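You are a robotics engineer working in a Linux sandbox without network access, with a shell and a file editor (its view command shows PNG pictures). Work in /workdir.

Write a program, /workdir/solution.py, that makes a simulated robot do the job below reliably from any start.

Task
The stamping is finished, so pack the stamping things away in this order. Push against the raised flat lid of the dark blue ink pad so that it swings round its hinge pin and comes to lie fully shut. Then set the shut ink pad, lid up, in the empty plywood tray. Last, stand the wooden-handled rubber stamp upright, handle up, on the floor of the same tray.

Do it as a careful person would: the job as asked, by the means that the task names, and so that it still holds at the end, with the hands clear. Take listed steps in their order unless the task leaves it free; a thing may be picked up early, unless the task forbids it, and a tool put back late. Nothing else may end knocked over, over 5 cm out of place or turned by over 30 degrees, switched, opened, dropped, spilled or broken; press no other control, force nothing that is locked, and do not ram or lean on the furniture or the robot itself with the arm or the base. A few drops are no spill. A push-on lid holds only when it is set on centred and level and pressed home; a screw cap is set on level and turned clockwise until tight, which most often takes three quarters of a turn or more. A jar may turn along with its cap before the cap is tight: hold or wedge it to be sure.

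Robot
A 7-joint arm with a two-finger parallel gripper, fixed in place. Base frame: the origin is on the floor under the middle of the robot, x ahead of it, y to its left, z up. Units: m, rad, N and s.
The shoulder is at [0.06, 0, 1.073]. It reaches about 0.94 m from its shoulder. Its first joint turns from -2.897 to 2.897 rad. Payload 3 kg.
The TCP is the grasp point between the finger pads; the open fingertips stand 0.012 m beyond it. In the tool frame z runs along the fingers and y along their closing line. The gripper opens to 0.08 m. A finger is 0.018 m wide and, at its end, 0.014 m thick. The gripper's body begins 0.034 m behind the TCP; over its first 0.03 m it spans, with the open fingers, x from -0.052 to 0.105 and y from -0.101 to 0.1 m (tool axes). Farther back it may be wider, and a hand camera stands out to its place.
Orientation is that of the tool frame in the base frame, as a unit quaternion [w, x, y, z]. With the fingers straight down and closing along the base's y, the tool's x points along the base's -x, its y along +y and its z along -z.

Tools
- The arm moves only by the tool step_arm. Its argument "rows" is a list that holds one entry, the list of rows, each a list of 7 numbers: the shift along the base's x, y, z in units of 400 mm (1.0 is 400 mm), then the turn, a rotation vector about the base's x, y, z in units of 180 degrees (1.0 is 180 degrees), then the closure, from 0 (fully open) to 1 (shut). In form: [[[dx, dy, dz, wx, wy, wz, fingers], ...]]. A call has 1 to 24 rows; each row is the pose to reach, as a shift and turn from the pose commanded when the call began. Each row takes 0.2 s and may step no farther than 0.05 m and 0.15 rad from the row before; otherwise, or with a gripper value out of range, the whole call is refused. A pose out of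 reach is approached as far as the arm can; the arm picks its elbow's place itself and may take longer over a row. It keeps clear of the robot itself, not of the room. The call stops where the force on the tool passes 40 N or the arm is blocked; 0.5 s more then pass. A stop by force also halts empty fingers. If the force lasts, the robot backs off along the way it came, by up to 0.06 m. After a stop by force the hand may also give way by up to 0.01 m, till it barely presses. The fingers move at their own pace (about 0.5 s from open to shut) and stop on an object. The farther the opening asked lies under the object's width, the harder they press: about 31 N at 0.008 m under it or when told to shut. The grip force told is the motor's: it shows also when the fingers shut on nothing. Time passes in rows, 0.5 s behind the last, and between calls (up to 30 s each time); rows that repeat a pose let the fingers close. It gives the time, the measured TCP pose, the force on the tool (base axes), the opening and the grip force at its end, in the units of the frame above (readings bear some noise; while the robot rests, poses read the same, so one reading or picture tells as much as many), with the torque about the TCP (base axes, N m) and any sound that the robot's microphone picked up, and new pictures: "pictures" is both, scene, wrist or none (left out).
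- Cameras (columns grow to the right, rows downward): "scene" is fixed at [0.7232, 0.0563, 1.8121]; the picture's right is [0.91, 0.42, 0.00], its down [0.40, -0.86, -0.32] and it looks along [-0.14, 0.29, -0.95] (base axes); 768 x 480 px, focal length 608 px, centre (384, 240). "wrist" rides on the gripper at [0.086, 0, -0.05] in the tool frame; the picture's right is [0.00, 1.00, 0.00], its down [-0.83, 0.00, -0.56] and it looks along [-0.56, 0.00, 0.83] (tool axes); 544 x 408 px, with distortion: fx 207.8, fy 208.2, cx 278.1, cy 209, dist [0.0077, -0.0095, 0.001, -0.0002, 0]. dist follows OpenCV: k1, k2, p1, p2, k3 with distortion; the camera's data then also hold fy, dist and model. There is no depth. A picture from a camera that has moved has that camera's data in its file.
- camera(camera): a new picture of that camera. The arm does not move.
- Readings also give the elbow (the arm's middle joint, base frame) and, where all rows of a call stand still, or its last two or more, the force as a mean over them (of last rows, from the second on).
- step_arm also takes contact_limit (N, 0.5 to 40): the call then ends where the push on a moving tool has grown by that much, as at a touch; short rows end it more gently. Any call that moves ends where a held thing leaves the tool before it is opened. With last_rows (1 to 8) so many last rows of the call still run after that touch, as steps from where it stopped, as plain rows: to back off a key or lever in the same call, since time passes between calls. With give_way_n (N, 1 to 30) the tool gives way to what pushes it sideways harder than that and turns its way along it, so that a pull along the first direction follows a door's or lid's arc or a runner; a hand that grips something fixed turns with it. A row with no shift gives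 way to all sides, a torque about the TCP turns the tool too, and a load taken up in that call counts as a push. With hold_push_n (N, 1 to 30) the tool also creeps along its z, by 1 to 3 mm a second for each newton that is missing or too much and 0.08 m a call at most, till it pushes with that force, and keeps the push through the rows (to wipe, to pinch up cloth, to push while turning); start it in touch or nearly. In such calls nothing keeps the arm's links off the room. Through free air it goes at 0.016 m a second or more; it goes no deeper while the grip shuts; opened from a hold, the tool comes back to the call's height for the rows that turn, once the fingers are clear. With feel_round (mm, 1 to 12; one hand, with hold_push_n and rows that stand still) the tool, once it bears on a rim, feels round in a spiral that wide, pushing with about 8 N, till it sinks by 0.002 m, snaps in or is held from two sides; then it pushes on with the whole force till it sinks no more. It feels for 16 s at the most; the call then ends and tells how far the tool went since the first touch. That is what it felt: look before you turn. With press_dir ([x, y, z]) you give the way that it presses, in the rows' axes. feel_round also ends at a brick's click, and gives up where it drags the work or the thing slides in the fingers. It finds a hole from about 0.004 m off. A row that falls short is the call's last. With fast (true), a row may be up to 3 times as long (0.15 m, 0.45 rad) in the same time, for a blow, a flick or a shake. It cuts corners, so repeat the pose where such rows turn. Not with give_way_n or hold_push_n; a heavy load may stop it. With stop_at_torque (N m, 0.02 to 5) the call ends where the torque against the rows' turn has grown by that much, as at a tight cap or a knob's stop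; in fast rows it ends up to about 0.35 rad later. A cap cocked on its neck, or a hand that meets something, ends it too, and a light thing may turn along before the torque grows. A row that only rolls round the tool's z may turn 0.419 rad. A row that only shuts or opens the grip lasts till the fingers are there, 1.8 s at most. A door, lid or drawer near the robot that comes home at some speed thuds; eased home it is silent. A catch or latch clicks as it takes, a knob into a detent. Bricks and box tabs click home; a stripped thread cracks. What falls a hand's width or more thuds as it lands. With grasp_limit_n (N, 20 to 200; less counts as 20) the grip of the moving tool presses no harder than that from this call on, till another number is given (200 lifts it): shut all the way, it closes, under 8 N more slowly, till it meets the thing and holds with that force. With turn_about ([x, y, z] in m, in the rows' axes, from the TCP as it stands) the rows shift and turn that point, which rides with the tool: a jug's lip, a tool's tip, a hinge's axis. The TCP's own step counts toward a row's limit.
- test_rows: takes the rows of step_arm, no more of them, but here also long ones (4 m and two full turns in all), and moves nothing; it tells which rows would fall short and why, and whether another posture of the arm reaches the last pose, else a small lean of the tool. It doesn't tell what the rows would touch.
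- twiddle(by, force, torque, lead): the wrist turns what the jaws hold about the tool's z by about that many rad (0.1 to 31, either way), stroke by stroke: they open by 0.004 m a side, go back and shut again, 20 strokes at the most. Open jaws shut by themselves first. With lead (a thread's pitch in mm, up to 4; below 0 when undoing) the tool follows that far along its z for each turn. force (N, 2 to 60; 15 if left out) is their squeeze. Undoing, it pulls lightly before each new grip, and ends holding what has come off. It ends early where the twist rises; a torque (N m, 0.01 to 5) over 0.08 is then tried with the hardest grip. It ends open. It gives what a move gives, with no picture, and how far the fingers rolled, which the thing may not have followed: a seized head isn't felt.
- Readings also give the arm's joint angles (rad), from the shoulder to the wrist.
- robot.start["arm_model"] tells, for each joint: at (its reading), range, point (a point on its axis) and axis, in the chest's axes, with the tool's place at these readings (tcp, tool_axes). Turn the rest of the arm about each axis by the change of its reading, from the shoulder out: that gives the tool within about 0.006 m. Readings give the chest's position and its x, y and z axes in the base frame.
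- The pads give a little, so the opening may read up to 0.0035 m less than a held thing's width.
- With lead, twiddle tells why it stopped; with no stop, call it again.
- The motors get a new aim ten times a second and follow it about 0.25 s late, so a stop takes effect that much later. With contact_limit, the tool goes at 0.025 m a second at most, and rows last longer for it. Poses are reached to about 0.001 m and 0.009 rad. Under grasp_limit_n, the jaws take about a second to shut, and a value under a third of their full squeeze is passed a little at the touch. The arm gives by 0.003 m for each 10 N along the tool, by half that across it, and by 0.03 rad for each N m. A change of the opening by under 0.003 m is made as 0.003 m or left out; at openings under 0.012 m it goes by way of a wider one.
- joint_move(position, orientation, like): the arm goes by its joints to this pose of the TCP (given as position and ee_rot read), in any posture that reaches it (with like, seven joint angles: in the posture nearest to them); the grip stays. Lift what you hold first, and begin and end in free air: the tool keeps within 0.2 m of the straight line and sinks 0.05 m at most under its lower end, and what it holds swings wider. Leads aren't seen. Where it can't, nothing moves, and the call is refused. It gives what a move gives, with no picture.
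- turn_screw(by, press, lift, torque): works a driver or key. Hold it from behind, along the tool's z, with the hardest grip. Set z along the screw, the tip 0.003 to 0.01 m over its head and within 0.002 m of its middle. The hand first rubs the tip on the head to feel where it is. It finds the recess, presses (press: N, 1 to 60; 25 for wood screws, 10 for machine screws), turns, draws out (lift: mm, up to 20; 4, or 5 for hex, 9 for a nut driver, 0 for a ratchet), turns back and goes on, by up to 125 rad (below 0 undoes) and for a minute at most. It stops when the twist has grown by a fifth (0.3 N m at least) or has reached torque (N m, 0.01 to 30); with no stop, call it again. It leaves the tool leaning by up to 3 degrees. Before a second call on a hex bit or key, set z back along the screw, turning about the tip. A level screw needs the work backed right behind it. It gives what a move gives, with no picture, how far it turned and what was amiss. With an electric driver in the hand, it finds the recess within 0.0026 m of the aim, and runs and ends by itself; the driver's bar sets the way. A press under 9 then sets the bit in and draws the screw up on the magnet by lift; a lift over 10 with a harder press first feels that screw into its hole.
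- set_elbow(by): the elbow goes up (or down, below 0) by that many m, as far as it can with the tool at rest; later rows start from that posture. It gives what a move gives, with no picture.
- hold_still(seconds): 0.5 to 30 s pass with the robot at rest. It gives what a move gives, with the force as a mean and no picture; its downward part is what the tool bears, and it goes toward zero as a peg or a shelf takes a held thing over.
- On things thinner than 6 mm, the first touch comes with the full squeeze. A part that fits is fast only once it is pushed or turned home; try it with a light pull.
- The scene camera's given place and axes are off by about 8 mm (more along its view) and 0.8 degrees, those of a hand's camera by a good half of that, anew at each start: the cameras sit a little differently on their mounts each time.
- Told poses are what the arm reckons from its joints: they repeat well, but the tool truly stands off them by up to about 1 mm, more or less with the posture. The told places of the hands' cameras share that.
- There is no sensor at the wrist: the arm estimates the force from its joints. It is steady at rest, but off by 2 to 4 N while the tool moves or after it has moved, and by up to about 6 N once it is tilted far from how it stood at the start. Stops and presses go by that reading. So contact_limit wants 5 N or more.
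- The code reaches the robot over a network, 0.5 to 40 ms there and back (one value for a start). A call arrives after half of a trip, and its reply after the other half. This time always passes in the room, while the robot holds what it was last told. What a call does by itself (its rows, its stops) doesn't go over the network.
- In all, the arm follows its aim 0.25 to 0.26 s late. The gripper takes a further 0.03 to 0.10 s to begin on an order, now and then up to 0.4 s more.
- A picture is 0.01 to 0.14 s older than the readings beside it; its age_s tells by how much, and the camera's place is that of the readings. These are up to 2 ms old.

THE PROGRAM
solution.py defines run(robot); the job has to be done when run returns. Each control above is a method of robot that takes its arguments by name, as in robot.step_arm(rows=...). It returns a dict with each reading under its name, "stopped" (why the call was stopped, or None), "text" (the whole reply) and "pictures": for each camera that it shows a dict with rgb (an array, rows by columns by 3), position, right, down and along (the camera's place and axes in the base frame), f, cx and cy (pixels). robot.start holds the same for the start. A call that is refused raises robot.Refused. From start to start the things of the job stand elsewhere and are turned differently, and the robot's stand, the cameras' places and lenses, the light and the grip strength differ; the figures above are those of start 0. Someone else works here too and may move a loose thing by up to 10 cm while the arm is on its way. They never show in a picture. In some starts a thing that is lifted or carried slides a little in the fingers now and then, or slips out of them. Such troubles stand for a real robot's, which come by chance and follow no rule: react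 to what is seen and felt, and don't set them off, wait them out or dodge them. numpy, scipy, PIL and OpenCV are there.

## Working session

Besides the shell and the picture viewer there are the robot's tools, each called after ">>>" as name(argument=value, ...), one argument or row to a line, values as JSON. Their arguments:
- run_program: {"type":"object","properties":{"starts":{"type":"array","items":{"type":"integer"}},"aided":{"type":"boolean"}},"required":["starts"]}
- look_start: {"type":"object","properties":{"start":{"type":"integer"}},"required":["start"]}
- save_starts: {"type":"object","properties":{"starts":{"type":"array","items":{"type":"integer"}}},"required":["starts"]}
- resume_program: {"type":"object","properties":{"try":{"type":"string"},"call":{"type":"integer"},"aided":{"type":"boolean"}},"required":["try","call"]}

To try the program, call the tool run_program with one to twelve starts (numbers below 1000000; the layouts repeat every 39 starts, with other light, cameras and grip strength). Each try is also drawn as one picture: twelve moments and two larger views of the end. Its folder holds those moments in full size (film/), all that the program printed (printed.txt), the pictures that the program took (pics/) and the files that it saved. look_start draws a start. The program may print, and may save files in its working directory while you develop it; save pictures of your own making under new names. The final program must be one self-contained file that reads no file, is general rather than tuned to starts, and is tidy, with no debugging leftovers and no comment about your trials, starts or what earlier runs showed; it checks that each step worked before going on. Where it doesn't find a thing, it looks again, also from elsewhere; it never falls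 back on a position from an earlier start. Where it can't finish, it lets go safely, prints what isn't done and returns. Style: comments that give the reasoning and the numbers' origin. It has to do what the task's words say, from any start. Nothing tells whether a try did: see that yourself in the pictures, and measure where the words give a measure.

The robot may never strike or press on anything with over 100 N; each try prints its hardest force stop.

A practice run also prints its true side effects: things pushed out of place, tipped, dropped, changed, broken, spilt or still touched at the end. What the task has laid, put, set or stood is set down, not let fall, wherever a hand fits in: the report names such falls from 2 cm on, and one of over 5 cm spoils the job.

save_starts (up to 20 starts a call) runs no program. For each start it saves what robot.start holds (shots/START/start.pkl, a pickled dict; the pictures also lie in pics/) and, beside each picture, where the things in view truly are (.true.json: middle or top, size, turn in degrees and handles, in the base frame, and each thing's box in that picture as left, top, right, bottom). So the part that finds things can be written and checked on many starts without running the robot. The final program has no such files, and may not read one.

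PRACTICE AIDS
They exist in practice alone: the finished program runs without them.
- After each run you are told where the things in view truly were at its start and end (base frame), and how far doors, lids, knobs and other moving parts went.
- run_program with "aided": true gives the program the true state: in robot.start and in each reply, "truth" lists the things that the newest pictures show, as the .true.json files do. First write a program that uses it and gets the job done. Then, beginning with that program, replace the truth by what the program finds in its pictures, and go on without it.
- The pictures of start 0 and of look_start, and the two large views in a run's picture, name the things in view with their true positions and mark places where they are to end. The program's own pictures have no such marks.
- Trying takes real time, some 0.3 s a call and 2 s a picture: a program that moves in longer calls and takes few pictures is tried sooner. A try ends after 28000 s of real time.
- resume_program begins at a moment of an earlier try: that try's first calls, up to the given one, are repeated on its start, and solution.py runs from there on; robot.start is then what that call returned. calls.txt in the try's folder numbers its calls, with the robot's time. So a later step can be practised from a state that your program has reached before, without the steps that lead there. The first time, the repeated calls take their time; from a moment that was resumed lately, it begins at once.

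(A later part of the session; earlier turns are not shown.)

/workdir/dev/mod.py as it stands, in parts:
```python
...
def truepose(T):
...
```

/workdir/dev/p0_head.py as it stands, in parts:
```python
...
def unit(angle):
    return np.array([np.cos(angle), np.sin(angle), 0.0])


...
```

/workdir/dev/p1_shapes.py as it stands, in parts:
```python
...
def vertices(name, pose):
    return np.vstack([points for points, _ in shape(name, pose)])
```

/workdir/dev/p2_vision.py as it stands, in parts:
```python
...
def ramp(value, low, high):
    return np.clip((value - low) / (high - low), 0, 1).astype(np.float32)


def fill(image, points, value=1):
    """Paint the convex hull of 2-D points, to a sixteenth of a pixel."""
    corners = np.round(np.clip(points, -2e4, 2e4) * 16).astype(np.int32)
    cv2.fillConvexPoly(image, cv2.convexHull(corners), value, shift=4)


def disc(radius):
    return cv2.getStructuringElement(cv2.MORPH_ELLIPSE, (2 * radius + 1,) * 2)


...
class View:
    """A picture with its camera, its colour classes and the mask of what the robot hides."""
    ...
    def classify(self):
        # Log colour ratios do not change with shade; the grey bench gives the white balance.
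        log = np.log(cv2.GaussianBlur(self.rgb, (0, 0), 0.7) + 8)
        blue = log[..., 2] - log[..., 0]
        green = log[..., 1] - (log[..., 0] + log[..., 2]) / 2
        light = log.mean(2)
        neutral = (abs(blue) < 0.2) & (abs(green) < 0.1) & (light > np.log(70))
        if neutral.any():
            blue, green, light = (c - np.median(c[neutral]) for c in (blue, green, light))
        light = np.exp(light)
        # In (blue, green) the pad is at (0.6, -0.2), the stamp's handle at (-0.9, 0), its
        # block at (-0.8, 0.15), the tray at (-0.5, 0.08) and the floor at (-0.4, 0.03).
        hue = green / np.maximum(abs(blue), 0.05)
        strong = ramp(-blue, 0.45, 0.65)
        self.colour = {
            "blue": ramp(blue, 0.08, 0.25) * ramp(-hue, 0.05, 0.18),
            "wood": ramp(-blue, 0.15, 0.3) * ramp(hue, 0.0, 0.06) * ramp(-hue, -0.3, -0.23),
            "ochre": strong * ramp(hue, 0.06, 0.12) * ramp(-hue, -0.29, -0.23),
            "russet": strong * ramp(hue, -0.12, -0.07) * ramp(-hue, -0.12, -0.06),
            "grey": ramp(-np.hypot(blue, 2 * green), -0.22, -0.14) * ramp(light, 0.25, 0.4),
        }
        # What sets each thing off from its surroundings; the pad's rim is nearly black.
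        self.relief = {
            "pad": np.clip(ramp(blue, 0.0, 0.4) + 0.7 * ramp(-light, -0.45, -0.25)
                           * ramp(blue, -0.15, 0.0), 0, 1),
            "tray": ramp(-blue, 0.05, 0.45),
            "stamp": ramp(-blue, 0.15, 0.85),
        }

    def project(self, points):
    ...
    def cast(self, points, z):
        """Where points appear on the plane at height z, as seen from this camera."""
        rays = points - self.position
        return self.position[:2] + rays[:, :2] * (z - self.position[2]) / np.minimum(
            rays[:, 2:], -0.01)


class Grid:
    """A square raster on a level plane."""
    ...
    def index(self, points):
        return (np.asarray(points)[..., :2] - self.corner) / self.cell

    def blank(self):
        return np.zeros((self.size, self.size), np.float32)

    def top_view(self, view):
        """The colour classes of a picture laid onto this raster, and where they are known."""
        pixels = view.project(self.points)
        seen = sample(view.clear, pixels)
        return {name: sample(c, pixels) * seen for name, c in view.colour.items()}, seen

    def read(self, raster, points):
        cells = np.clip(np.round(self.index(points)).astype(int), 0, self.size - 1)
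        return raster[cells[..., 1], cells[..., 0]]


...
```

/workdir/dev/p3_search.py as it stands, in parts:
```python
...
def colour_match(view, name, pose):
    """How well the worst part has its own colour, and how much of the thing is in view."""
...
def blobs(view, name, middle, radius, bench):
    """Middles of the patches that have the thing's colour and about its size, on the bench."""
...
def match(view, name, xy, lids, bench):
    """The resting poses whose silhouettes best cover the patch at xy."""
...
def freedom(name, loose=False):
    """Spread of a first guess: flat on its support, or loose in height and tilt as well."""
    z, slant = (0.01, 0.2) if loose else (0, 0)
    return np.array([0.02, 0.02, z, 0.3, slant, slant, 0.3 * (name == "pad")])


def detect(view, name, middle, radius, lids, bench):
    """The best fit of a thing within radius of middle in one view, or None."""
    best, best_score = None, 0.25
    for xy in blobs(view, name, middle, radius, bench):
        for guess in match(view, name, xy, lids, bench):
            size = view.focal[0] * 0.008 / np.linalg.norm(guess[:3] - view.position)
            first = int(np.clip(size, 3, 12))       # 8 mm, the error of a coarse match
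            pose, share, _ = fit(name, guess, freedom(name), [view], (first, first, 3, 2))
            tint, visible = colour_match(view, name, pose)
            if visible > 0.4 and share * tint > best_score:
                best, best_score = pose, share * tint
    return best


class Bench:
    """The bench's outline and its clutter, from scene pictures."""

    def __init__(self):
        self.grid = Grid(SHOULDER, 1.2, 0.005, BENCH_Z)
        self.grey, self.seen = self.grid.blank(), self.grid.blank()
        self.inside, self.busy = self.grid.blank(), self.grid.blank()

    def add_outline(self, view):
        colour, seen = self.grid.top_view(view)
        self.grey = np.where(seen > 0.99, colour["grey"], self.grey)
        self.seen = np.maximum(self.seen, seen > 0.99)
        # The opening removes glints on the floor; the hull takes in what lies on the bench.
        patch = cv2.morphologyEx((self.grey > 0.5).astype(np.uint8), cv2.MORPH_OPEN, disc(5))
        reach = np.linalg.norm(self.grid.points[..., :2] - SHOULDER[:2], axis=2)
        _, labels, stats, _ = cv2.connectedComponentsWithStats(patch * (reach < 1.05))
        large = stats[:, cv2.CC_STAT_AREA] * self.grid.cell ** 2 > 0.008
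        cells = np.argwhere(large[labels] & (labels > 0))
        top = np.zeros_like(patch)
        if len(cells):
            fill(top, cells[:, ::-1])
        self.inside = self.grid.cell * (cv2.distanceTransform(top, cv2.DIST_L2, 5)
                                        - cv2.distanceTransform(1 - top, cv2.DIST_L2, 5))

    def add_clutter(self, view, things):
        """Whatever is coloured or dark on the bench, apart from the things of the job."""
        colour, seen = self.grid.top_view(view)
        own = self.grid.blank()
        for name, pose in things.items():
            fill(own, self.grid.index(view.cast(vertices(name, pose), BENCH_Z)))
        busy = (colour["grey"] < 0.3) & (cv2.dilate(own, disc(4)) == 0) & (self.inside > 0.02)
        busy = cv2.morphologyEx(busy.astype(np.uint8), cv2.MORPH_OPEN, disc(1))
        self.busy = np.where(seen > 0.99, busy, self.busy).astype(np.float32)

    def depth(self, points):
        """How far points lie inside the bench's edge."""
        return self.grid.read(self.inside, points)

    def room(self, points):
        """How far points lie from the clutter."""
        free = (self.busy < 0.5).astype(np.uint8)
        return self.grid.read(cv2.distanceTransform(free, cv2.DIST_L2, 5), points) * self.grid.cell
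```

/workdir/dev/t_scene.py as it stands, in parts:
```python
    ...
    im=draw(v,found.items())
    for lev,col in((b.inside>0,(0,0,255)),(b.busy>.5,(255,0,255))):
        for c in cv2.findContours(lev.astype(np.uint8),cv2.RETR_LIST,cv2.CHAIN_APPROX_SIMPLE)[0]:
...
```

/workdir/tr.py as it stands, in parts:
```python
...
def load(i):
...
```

View /workdir/z.png

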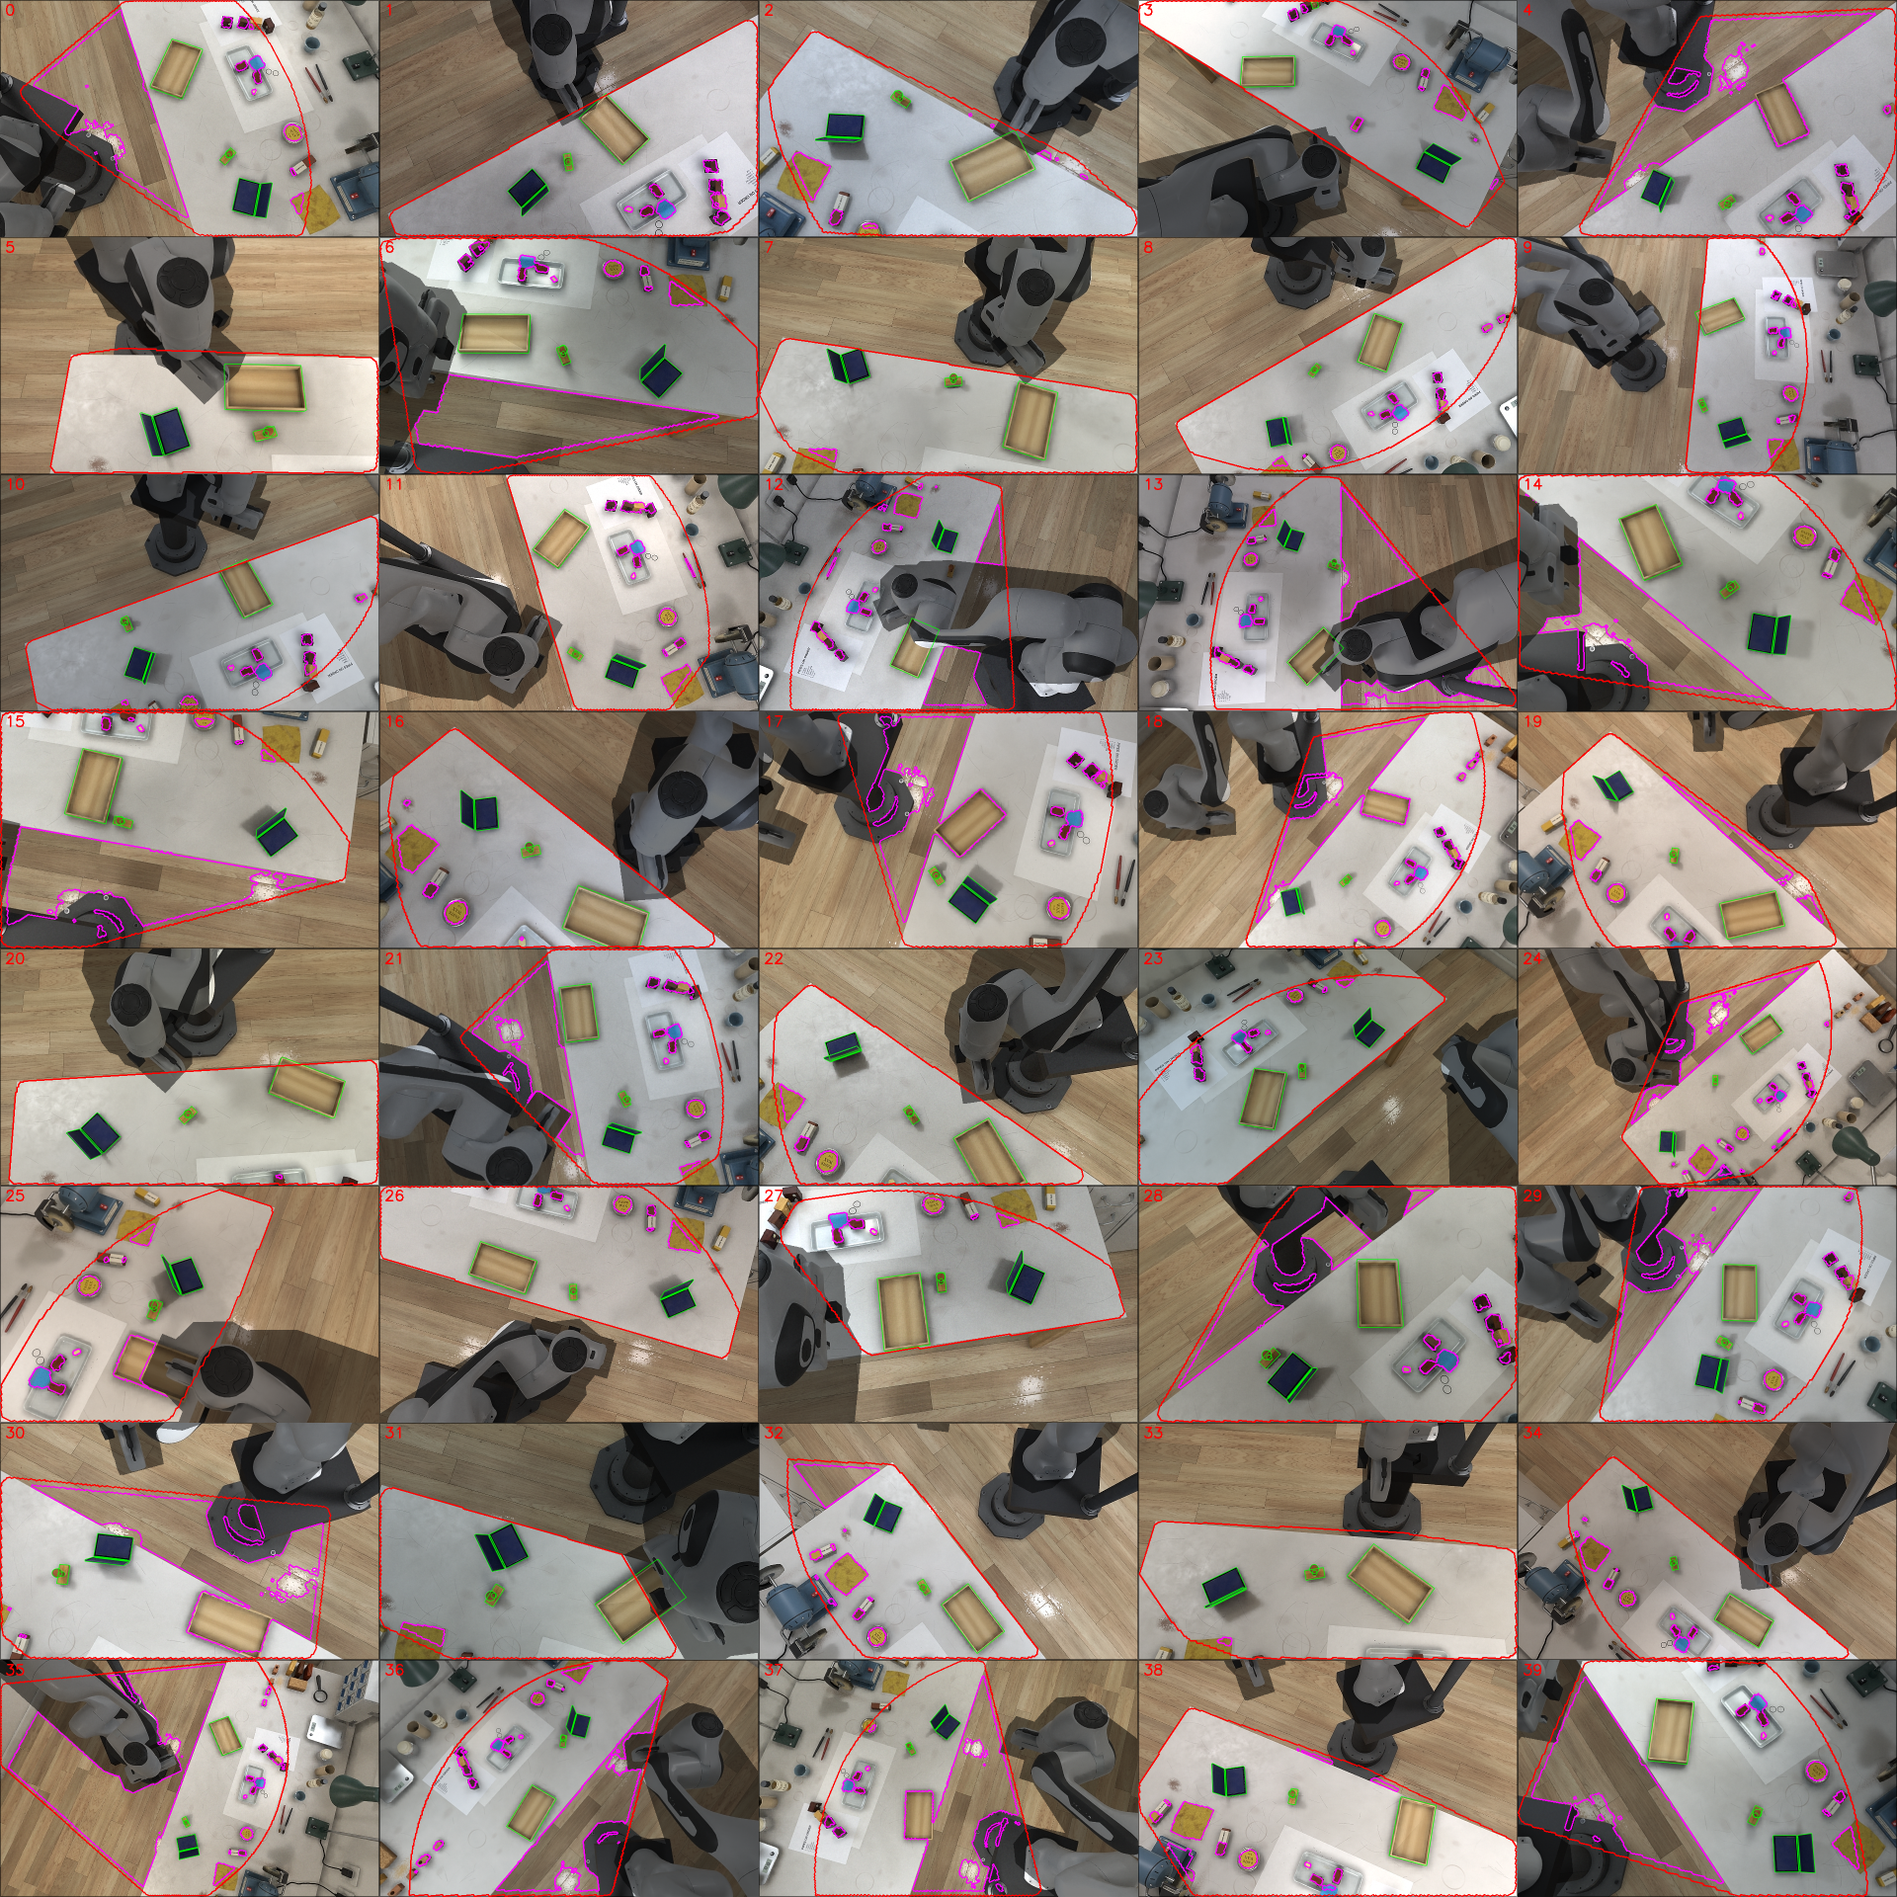

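```bash
cd /workdir && python3 - <<'EOF'
s=open('dev/p3_search.py').read()
a=s.index('class Bench:')
s=s[:a]+'''class Bench:
    """The bench's edges and its clutter, from scene pictures."""

    def __init__(self):
        self.grid = Grid(SHOULDER, 1.1, 0.005, BENCH_Z)
        self.votes, self.busy = self.grid.blank(), self.grid.blank()
        self.free = self.grid.blank() + 1
        self.edges = []

    def add_outline(self, view):
        """The front edge and the two ends are the lines that best part grey from wood."""
        colour, seen = self.grid.top_view(view)
        self.votes = np.where(seen > 0.99, colour["grey"] - colour["wood"], self.votes)
        known = self.votes[::2, ::2] != 0
        points, votes = self.grid.points[::2, ::2][known], self.votes[::2, ::2][known]

        def border(angle, weights):
            bins = ((points @ unit(angle) + 2) / 0.005).astype(int)
            beyond = np.cumsum(np.bincount(bins, weights)[::-1])[::-1]
            return beyond.max(), angle, beyond.argmax() * 0.005 - 2

        _, angle, front = max(border(a, votes) for a in np.radians(np.arange(360)))
        behind = votes * (points @ unit(angle) > front)
        self.edges = [(angle, front)] + [border(angle + s * np.pi / 2, behind)[1:] for s in (1, -1)]

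    def add_clutter(self, view, things):
        """Whatever is coloured or dark on the bench, apart from the things of the job."""
        colour, seen = self.grid.top_view(view)
        own = self.grid.blank()
        for name, pose in things.items():
            fill(own, self.grid.index(view.cast(vertices(name, pose), BENCH_Z)))
        busy = ((colour["grey"] < 0.3) & (cv2.dilate(own, disc(4)) == 0)
                & (self.depth(self.grid.points) > 0.025))
        busy = cv2.morphologyEx(busy.astype(np.uint8), cv2.MORPH_OPEN, disc(1))
        self.busy = np.where(seen > 0.99, busy, self.busy)
        self.free = self.grid.cell * cv2.distanceTransform(
            (self.busy == 0).astype(np.uint8), cv2.DIST_L2, 5)

    def depth(self, points):
        """How far points lie inside the bench's edges."""
        return np.min([points[..., :2] @ unit(angle)[:2] - at for angle, at in self.edges], 0)

    def room(self, points):
        """How far points lie from the clutter."""
        return self.grid.read(self.free, points)
'''
open('dev/p3_search.py','w').write(s)
s=open('dev/t_scene.py').read()
s=s.replace("b.inside>0","b.depth(b.grid.points)>0")
open('dev/t_scene.py','w').write(s)
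EOF
python3 dev/t_scene.py 2>&1 | awk '{print}' | grep -E "^(3|7|12|13|16|19|22|24|25|28|30|31|34|35) |NONE" | cut -c1-170
cat > dev/t_st.py <<'EOF'
exec(open('/workdir/dev/mod.py').read())
import json
for i in (3,):
    s=pickle.load(open(f'shots/{i}/start.pkl','rb')); T=truepose(json.load(open(f'shots/{i}/pics/000_scene.true.json'))['things'])
    v=View(s['pictures']['scene'],[]); b=Bench(); b.add_outline(v); print(T['stamp'])
    for xy in blobs(v,'stamp',SHOULDER,1.1,b):
        for g in match(v,'stamp',xy,[0],b):
            p,sh,_=fit('stamp',g,freedom('stamp'),[v],(4,4,3,2)); print(xy,p[:6],round(sh,2),np.round(colour_match(v,'stamp',p),2))
    c=v.project(T['stamp'][:3]).astype(int); cr=lambda a:cv2.resize(a[c[1]-30:c[1]+30,c[0]-30:c[0]+30],None,fx=5,fy=5,interpolation=0)
    cv2.imwrite('y.png',np.hstack([cr(v.rgb[:,:,::-1]),cr(np.dstack([v.colour['wood'],v.colour['ochre'],v.colour['russet']])*255)]))
EOF
python3 dev/t_st.py; python3 -c "
import cv2
a=cv2.imread('z.png'); cv2.imwrite('z.png',cv2.resize(a,None,fx=.6,fy=.6,interpolation=cv2.INTER_AREA))"
```

```text
3  | pad   9   1 y -1 l103 q1.00 0.94 1.00 | stamp -26 602 y 48  q0.67 0.80 0.69 | tray  24   8 y -1  q0.88 0.94 1.00 1.2s
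7  | pad   8  -1 y -0 l104 q0.99 0.92 1.00 | stamp  11   1 y -1  q0.86 0.63 1.00 | tray  14   2 y -1  q0.97 0.97 1.00 0.8s
12  | pad -11  -9 y -1 l106 q1.00 0.93 1.00 stamp NONE | tray -11  -0 y -0  q0.94 0.81 0.77 0.8s
13  | pad  21 -10 y -1 l106 q1.00 0.94 1.00 | stamp  16  -9 y -1  q1.00 0.68 1.00 | tray  15  -3 y -0  q0.99 0.99 0.69 1.5s
16  | pad  -5  -2 y  0 l105 q1.00 0.92 1.00 | stamp  -6  -2 y -1  q1.00 0.73 1.00 | tray  -5  -2 y -0  q0.98 0.97 0.99 0.8s
19  | pad   4 -16 y -0 l106 q0.96 0.89 1.00 | stamp   5  -8 y -2  q1.00 0.68 1.00 | tray   4  -0 y -1  q1.00 0.99 1.00 0.8s
22  | pad  -6   9 y  1 l104 q0.65 0.73 1.00 | stamp  -4   1 y  1  q0.95 0.66 1.00 | tray  -5  -2 y  1  q0.97 0.97 0.98 0.8s
24  | pad  15 -24 y  1 l106 q0.92 0.86 1.00 | stamp  13 -25 y  2  q1.00 0.52 1.00 | tray  18 -29 y -2  q0.71 0.91 1.00 1.0s
25  | pad  -6 -25 y -2 l103 q0.76 0.88 1.00 | stamp  -0 -26 y  4  q0.93 0.72 1.00 tray NONE 0.8s
28  | pad   6   8 y  0 l103 q0.92 0.93 1.00 | stamp   8   9 y -0  q0.79 0.76 1.00 | tray  12   2 y  0  q0.56 0.93 1.00 1.1s
30  | pad  12  16 y  0 l104 q0.97 0.94 1.00 | stamp  12  15 y  0  q1.00 0.77 1.00 tray NONE 0.7s
31  | pad  -6 -17 y  0 l105 q1.00 0.96 1.00 | stamp  -4 -17 y -1  q1.00 0.78 1.00 | tray  -3 -13 y -0  q1.00 0.99 0.60 0.7s
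34  | pad -19   6 y -1 l104 q0.98 0.87 1.00 | stamp -11   5 y -1  q0.92 0.61 1.00 | tray  -8  11 y -2  q0.98 0.94 1.00 0.8s
35  | pad   8   7 y -0 l105 q1.00 0.90 1.00 | stamp   6   7 y  0  q0.95 0.49 1.00 | tray   4  11 y -0  q0.97 0.94 1.00 0.8s
[ 0.61    0.247   0.76   -2.3213  0.      0.      0.    ]
[0.6312 0.2589] [0.6247 0.2497 0.76   0.7959 0.     0.    ] 0.87 [0.59 1.  ]
[0.5668 0.8331] [0.5853 0.8266 0.793  1.9063 1.9199 0.    ] 0.47 [0.8  0.64]
[0.5668 0.8331] [0.5836 0.8493 0.76   1.6478 0.     0.    ] 0.67 [0.8  0.69]
[0.5668 0.8331] [0.5804 0.8273 0.793  1.0397 1.9199 0.    ] 0.36 [0.79 0.68]
[0.5668 0.8331] [0.5902 0.8315 0.793  2.328  1.9199 0.    ] 0.41 [0.05 0.54][ WARN:0@1.174] global loadsave.cpp:1063 imwrite_ Unsupported depth image for selected encoder is fallbacked to CV_8U.
```

View /workdir/z.png

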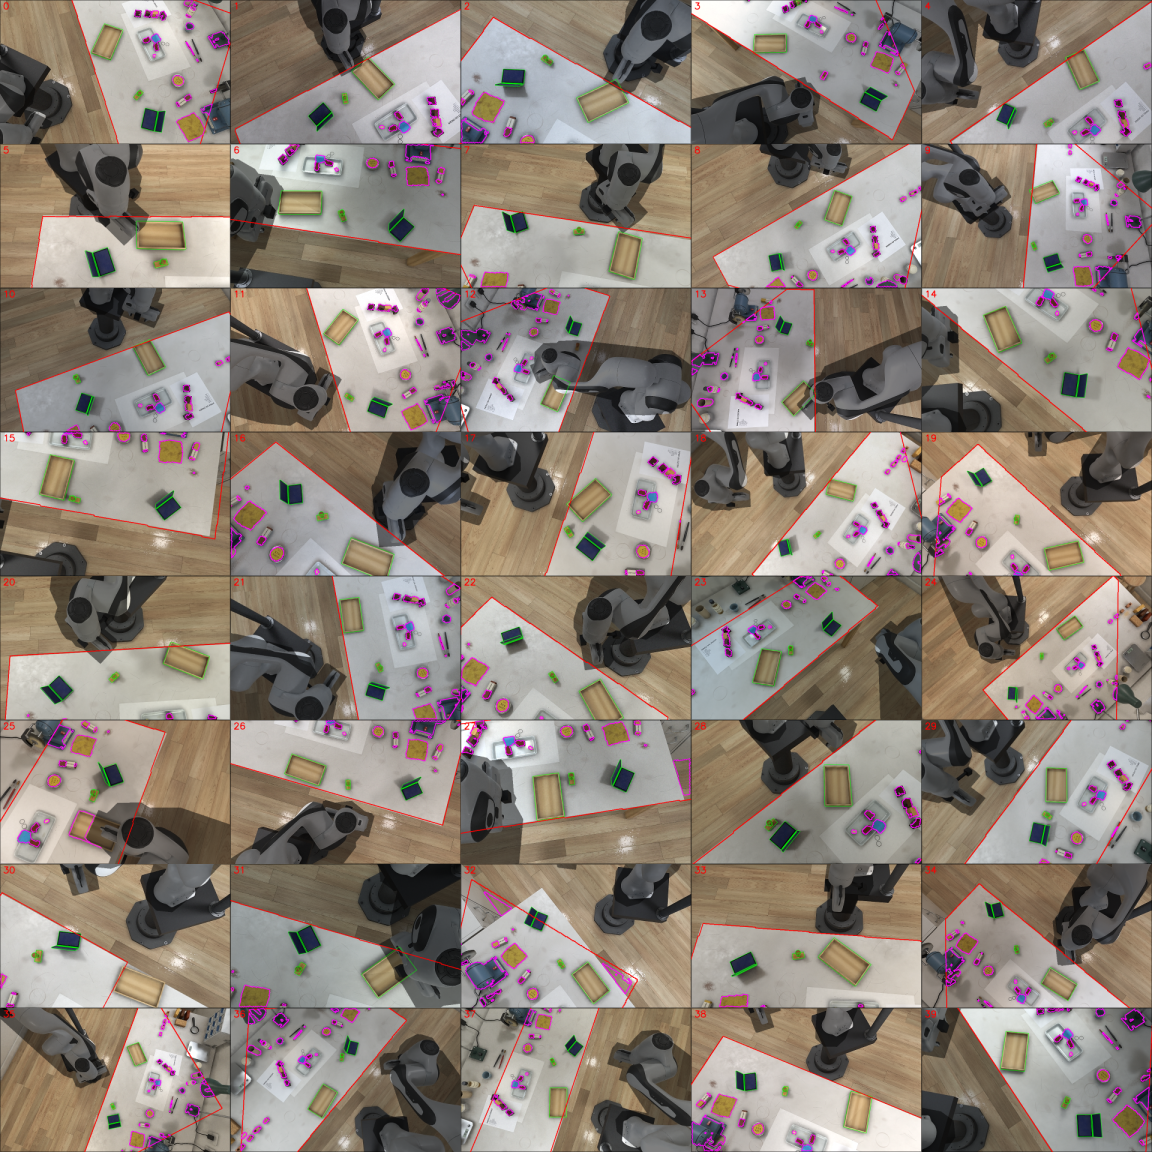

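View /workdir/y.png

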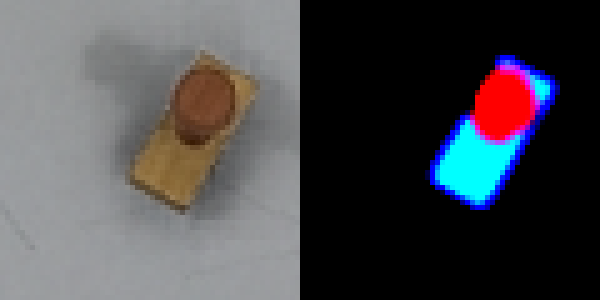

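```bash
cd /workdir && python3 - <<'EOF'
s=open('dev/p3_search.py').read()
a=s.index('        self.votes = np.where(seen'); b=s.index('    def add_clutter')
s=s[:a]+'''        # Wood counts less than grey, or the tray would pass for the floor beyond an end.
        self.votes = np.where(seen > 0.99, colour["grey"] - 0.3 * colour["wood"], self.votes)
        known = self.votes[::2, ::2] != 0
        points, votes = self.grid.points[::2, ::2][known], self.votes[::2, ::2][known]

        def borders(front):
            inside, edges = votes, []
            for angle in (front, front + np.pi / 2, front - np.pi / 2):
                along = points @ unit(angle)
                beyond = np.cumsum(np.bincount(((along + 2) / 0.005).astype(int), inside)[::-1])
                edges.append((angle, beyond[::-1].argmax() * 0.005 - 2))
                inside = inside * (along > edges[-1][1])
            return inside.sum(), edges

        _, self.edges = max(borders(angle) for angle in np.radians(np.arange(360)))

'''+s[b:]
s=s.replace("best, best_score = None, 0.25","best, best_score = None, 0.2")
s=s.replace('''            if visible > 0.4 and share * tint > best_score:
                best, best_score = pose, share * tint
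''','''            score = share ** 2 * tint * np.sqrt(visible)
            if visible > 0.4 and score > best_score:
                best, best_score = pose, score
''')
open('dev/p3_search.py','w').write(s)
EOF
python3 dev/t_scene.py 2>&1 | grep -E "^(3|24|28|30|32) |NONE| [0-9]{3} " | cut -c1-170;  python3 -c "
import cv2
a=cv2.imread('z.png'); cv2.imwrite('z.png',cv2.resize(a,None,fx=.5,fy=.5,interpolation=cv2.INTER_AREA))"; python3 -c "
import pickle
s=pickle.load(open('shots/0/start.pkl','rb')); print(s['arm_model']); print(s.keys())"; sed -n 1,12p runs/004_start92/calls.txt | cut -c1-250; grep -a -A6 "left the tool" runs/004_start92/printed.txt | cut -c1-400 | head -20
```

```text
3  | pad   9   1 y -1 l103 q1.00 0.94 1.00 | stamp  15   3 y -1  q0.87 0.59 1.00 | tray  24   8 y -1  q0.88 0.94 1.00 1.2s
12  | pad -11  -9 y -1 l106 q1.00 0.93 1.00 stamp NONE | tray -11  -0 y -0  q0.94 0.81 0.77 1.0s
17  | pad   3  -2 y -1 l104 q0.99 0.94 1.00 | stamp   3  -1 y -1  q0.95 0.75 1.00 tray NONE 1.0s
24  | pad  15 -24 y  1 l106 q0.92 0.86 1.00 | stamp  13 -25 y  2  q1.00 0.52 1.00 | tray  18 -29 y -2  q0.71 0.91 1.00 1.0s
25  | pad  -6 -25 y -2 l103 q0.76 0.88 1.00 | stamp  -0 -26 y  4  q0.93 0.72 1.00 tray NONE 0.7s
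28  | pad   6   8 y  0 l103 q0.92 0.93 1.00 | stamp   8   9 y -0  q0.79 0.76 1.00 | tray  12   2 y  0  q0.56 0.93 1.00 1.2s
30  | pad  12  16 y  0 l104 q0.97 0.94 1.00 | stamp  12  15 y  0  q1.00 0.77 1.00 | tray  12  14 y  0  q0.88 0.98 1.00 0.9s
32  | pad   8  -6 y -0 l105 q1.00 0.95 1.00 | stamp   7  -4 y -3  q0.97 0.70 1.00 | tray   6  -3 y  0  q1.00 0.98 1.00 0.9s
{'at': [-0.12846, -0.43267, -0.19809, 2.68868, -0.10891, 0.88069, -0.23963], 'range': [[-2.86234, 2.86234], [-1.72788, 1.72788], [-2.86234, 2.86234], [0.10472, 3.03687], [-2.86234, 2.86234], [-0.57596, 3.12414], [-3.64774, 2.07694]], 'point': [[0.06, 0.0, 0.0], [0.06, 0.0, 0.0], [-0.0714, 0.017, 0.2869], [-0.0007, -0.0085, 0.3208], [0.3356, -0.1, 0.1397], [0.3356, -0.1, 0.1397], [0.4211, -0.121, 0.0327]], 'axis': [[0.0, 0.0, 1.0], [0.1281, 0.9918, 0.0], [-0.4159, 0.0537, 0.9078], [0.3028, 0.9495, 0.0825], [0.7492, -0.1836, -0.6364], [0.2369, 0.9715, -0.0014], [-0.0001, -0.0014, -1.0]], 'slides': [False, False, False, False, False, False, False], 'tcp': [0.4211, -0.1212, -0.0673], 'tool_axes': [[-1.0, -0.0005, 0.0001], [-0.0005, 1.0, -0.0014], [-0.0001, -0.0014, -1.0]]}
dict_keys(['stopped', 'text', 't', 'position', 'ee_rot', 'contact_force', 'moment', 'width', 'finger_force', 'joint angles', 'elbow', 'chest position', 'chest axes', 'pictures', 'arm_model'])
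1 2.3 s step_arm
2 2.3 s camera
3 3.6 s step_arm
4 3.6 s camera
5 4.5 s step_arm
6 8.6 s step_arm
7 9.6 s step_arm
8 11.1 s step_arm
9 11.1 s camera
10 14.0 s step_arm
11 14.0 s camera
12 14.9 s step_arm
move t=20.0 [0.7105, 0.1564, 0.8105] err [ 91.  -86.5   0.3] F [-1.0, -0.6, 2.3] w 0.0 35.0 stop stopped in row 1: the held thing left the tool; the commanded pose is now the measured one [-0.06  0.75  0.33  1.71 -0.34  0.74 -0.86]
    {'lid': ([0.723, 0.148, 0.784], 13.2, None), 'pad': ([0.721, 0.148, 0.767], -103.0, 0), 'tray': ([0.409, 0.469, 0.765], -72.0, None), 'stamp': ([0.64, 0.288, 0.795], -149.0, 0)}
t: 20.0
position: [0.7105, 0.1564, 0.8105]
ee_rot: [0.0, -0.607, 0.794, 0.0]
contact_force: [-1.0, -0.6, 2.3]
moment: [-0.13, -0.08, 0.13]
--
stopped in row 1: the held thing left the tool; the commanded pose is now the measured one
move t=21.1 [0.7104, 0.1566, 0.9104] err [-0.1  0.2 -0.1] F [-1.0, 0.7, -0.1] w 0.0798 0.1 stop None [-0.1   0.58  0.39  1.72 -0.27  0.89 -0.9 ]
    {'lid': ([0.723, 0.148, 0.784], 13.2, None), 'pad': ([0.721, 0.148, 0.767], -103.0, 0), 'tray': ([0.409, 0.469, 0.765], -72.0, None), 'stamp': ([0.64, 0.288, 0.795], -149.0, 0)}
```

View /workdir/z.png

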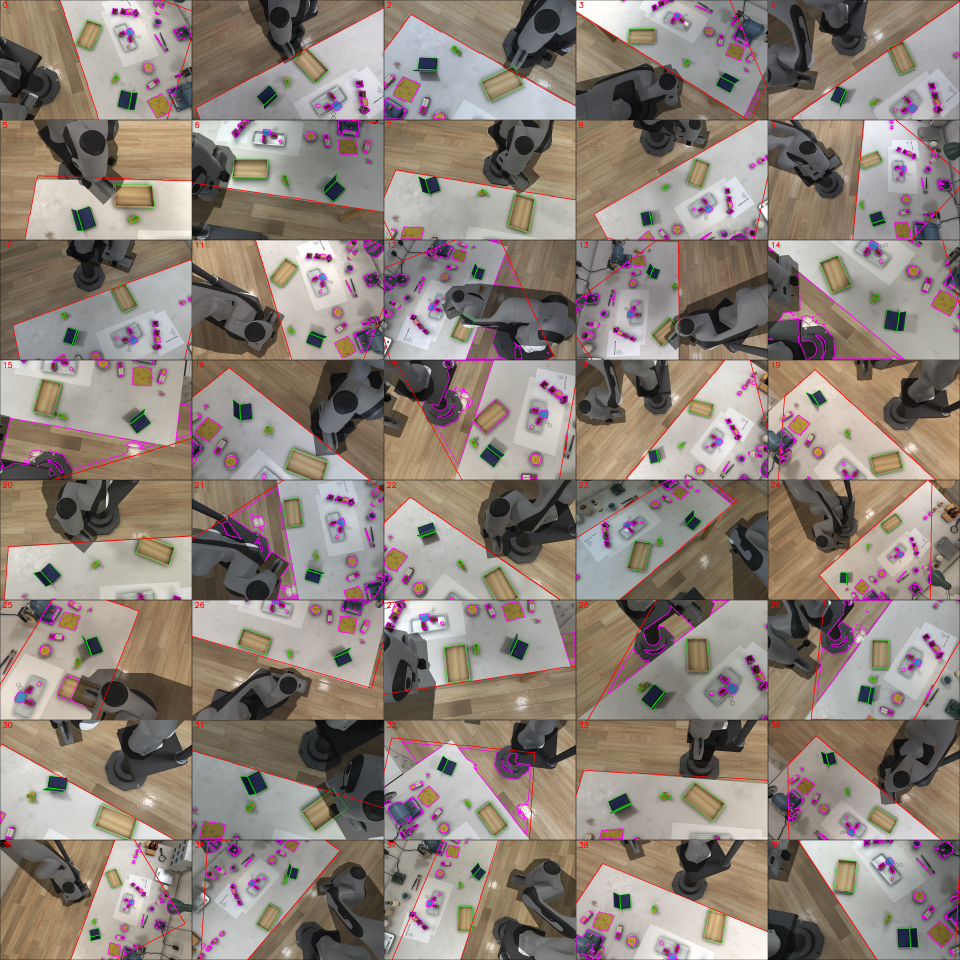

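```bash
cd /workdir && python3 - <<'EOF'
s=open('dev/p3_search.py').read()
s=s.replace('''        # Wood counts less than grey, or the tray would pass for the floor beyond an end.
        self.votes = np.where(seen > 0.99, colour["grey"] - 0.3 * colour["wood"], self.votes)
''','''        # What is not grey counts half, or the tray would pass for the floor beyond an end.
        self.votes = np.where(seen > 0.99, 1.5 * colour["grey"] - 0.5, self.votes)
''').replace("best part grey from wood","best fence in the pale grey")
open('dev/p3_search.py','w').write(s)
s=open('dev/p2_vision.py').read()
s=s.replace("ramp(light, 0.25, 0.4),","ramp(light, 0.45, 0.6),")
open('dev/p2_vision.py','w').write(s)
EOF
python3 dev/t_scene.py 2>&1 | grep -E "NONE| [0-9]{3} " | cut -c1-170;  python3 -c "
import cv2
a=cv2.imread('z.png'); cv2.imwrite('z.png',cv2.resize(a,None,fx=.5,fy=.5,interpolation=cv2.INTER_AREA))"
```

```text
12  | pad -11  -9 y -1 l106 q1.00 0.93 1.00 stamp NONE | tray -11  -0 y -0  q0.94 0.81 0.77 0.8s
25  | pad  -6 -25 y -2 l103 q0.76 0.88 1.00 | stamp  -0 -26 y  4  q0.93 0.72 1.00 tray NONE 0.7s
```

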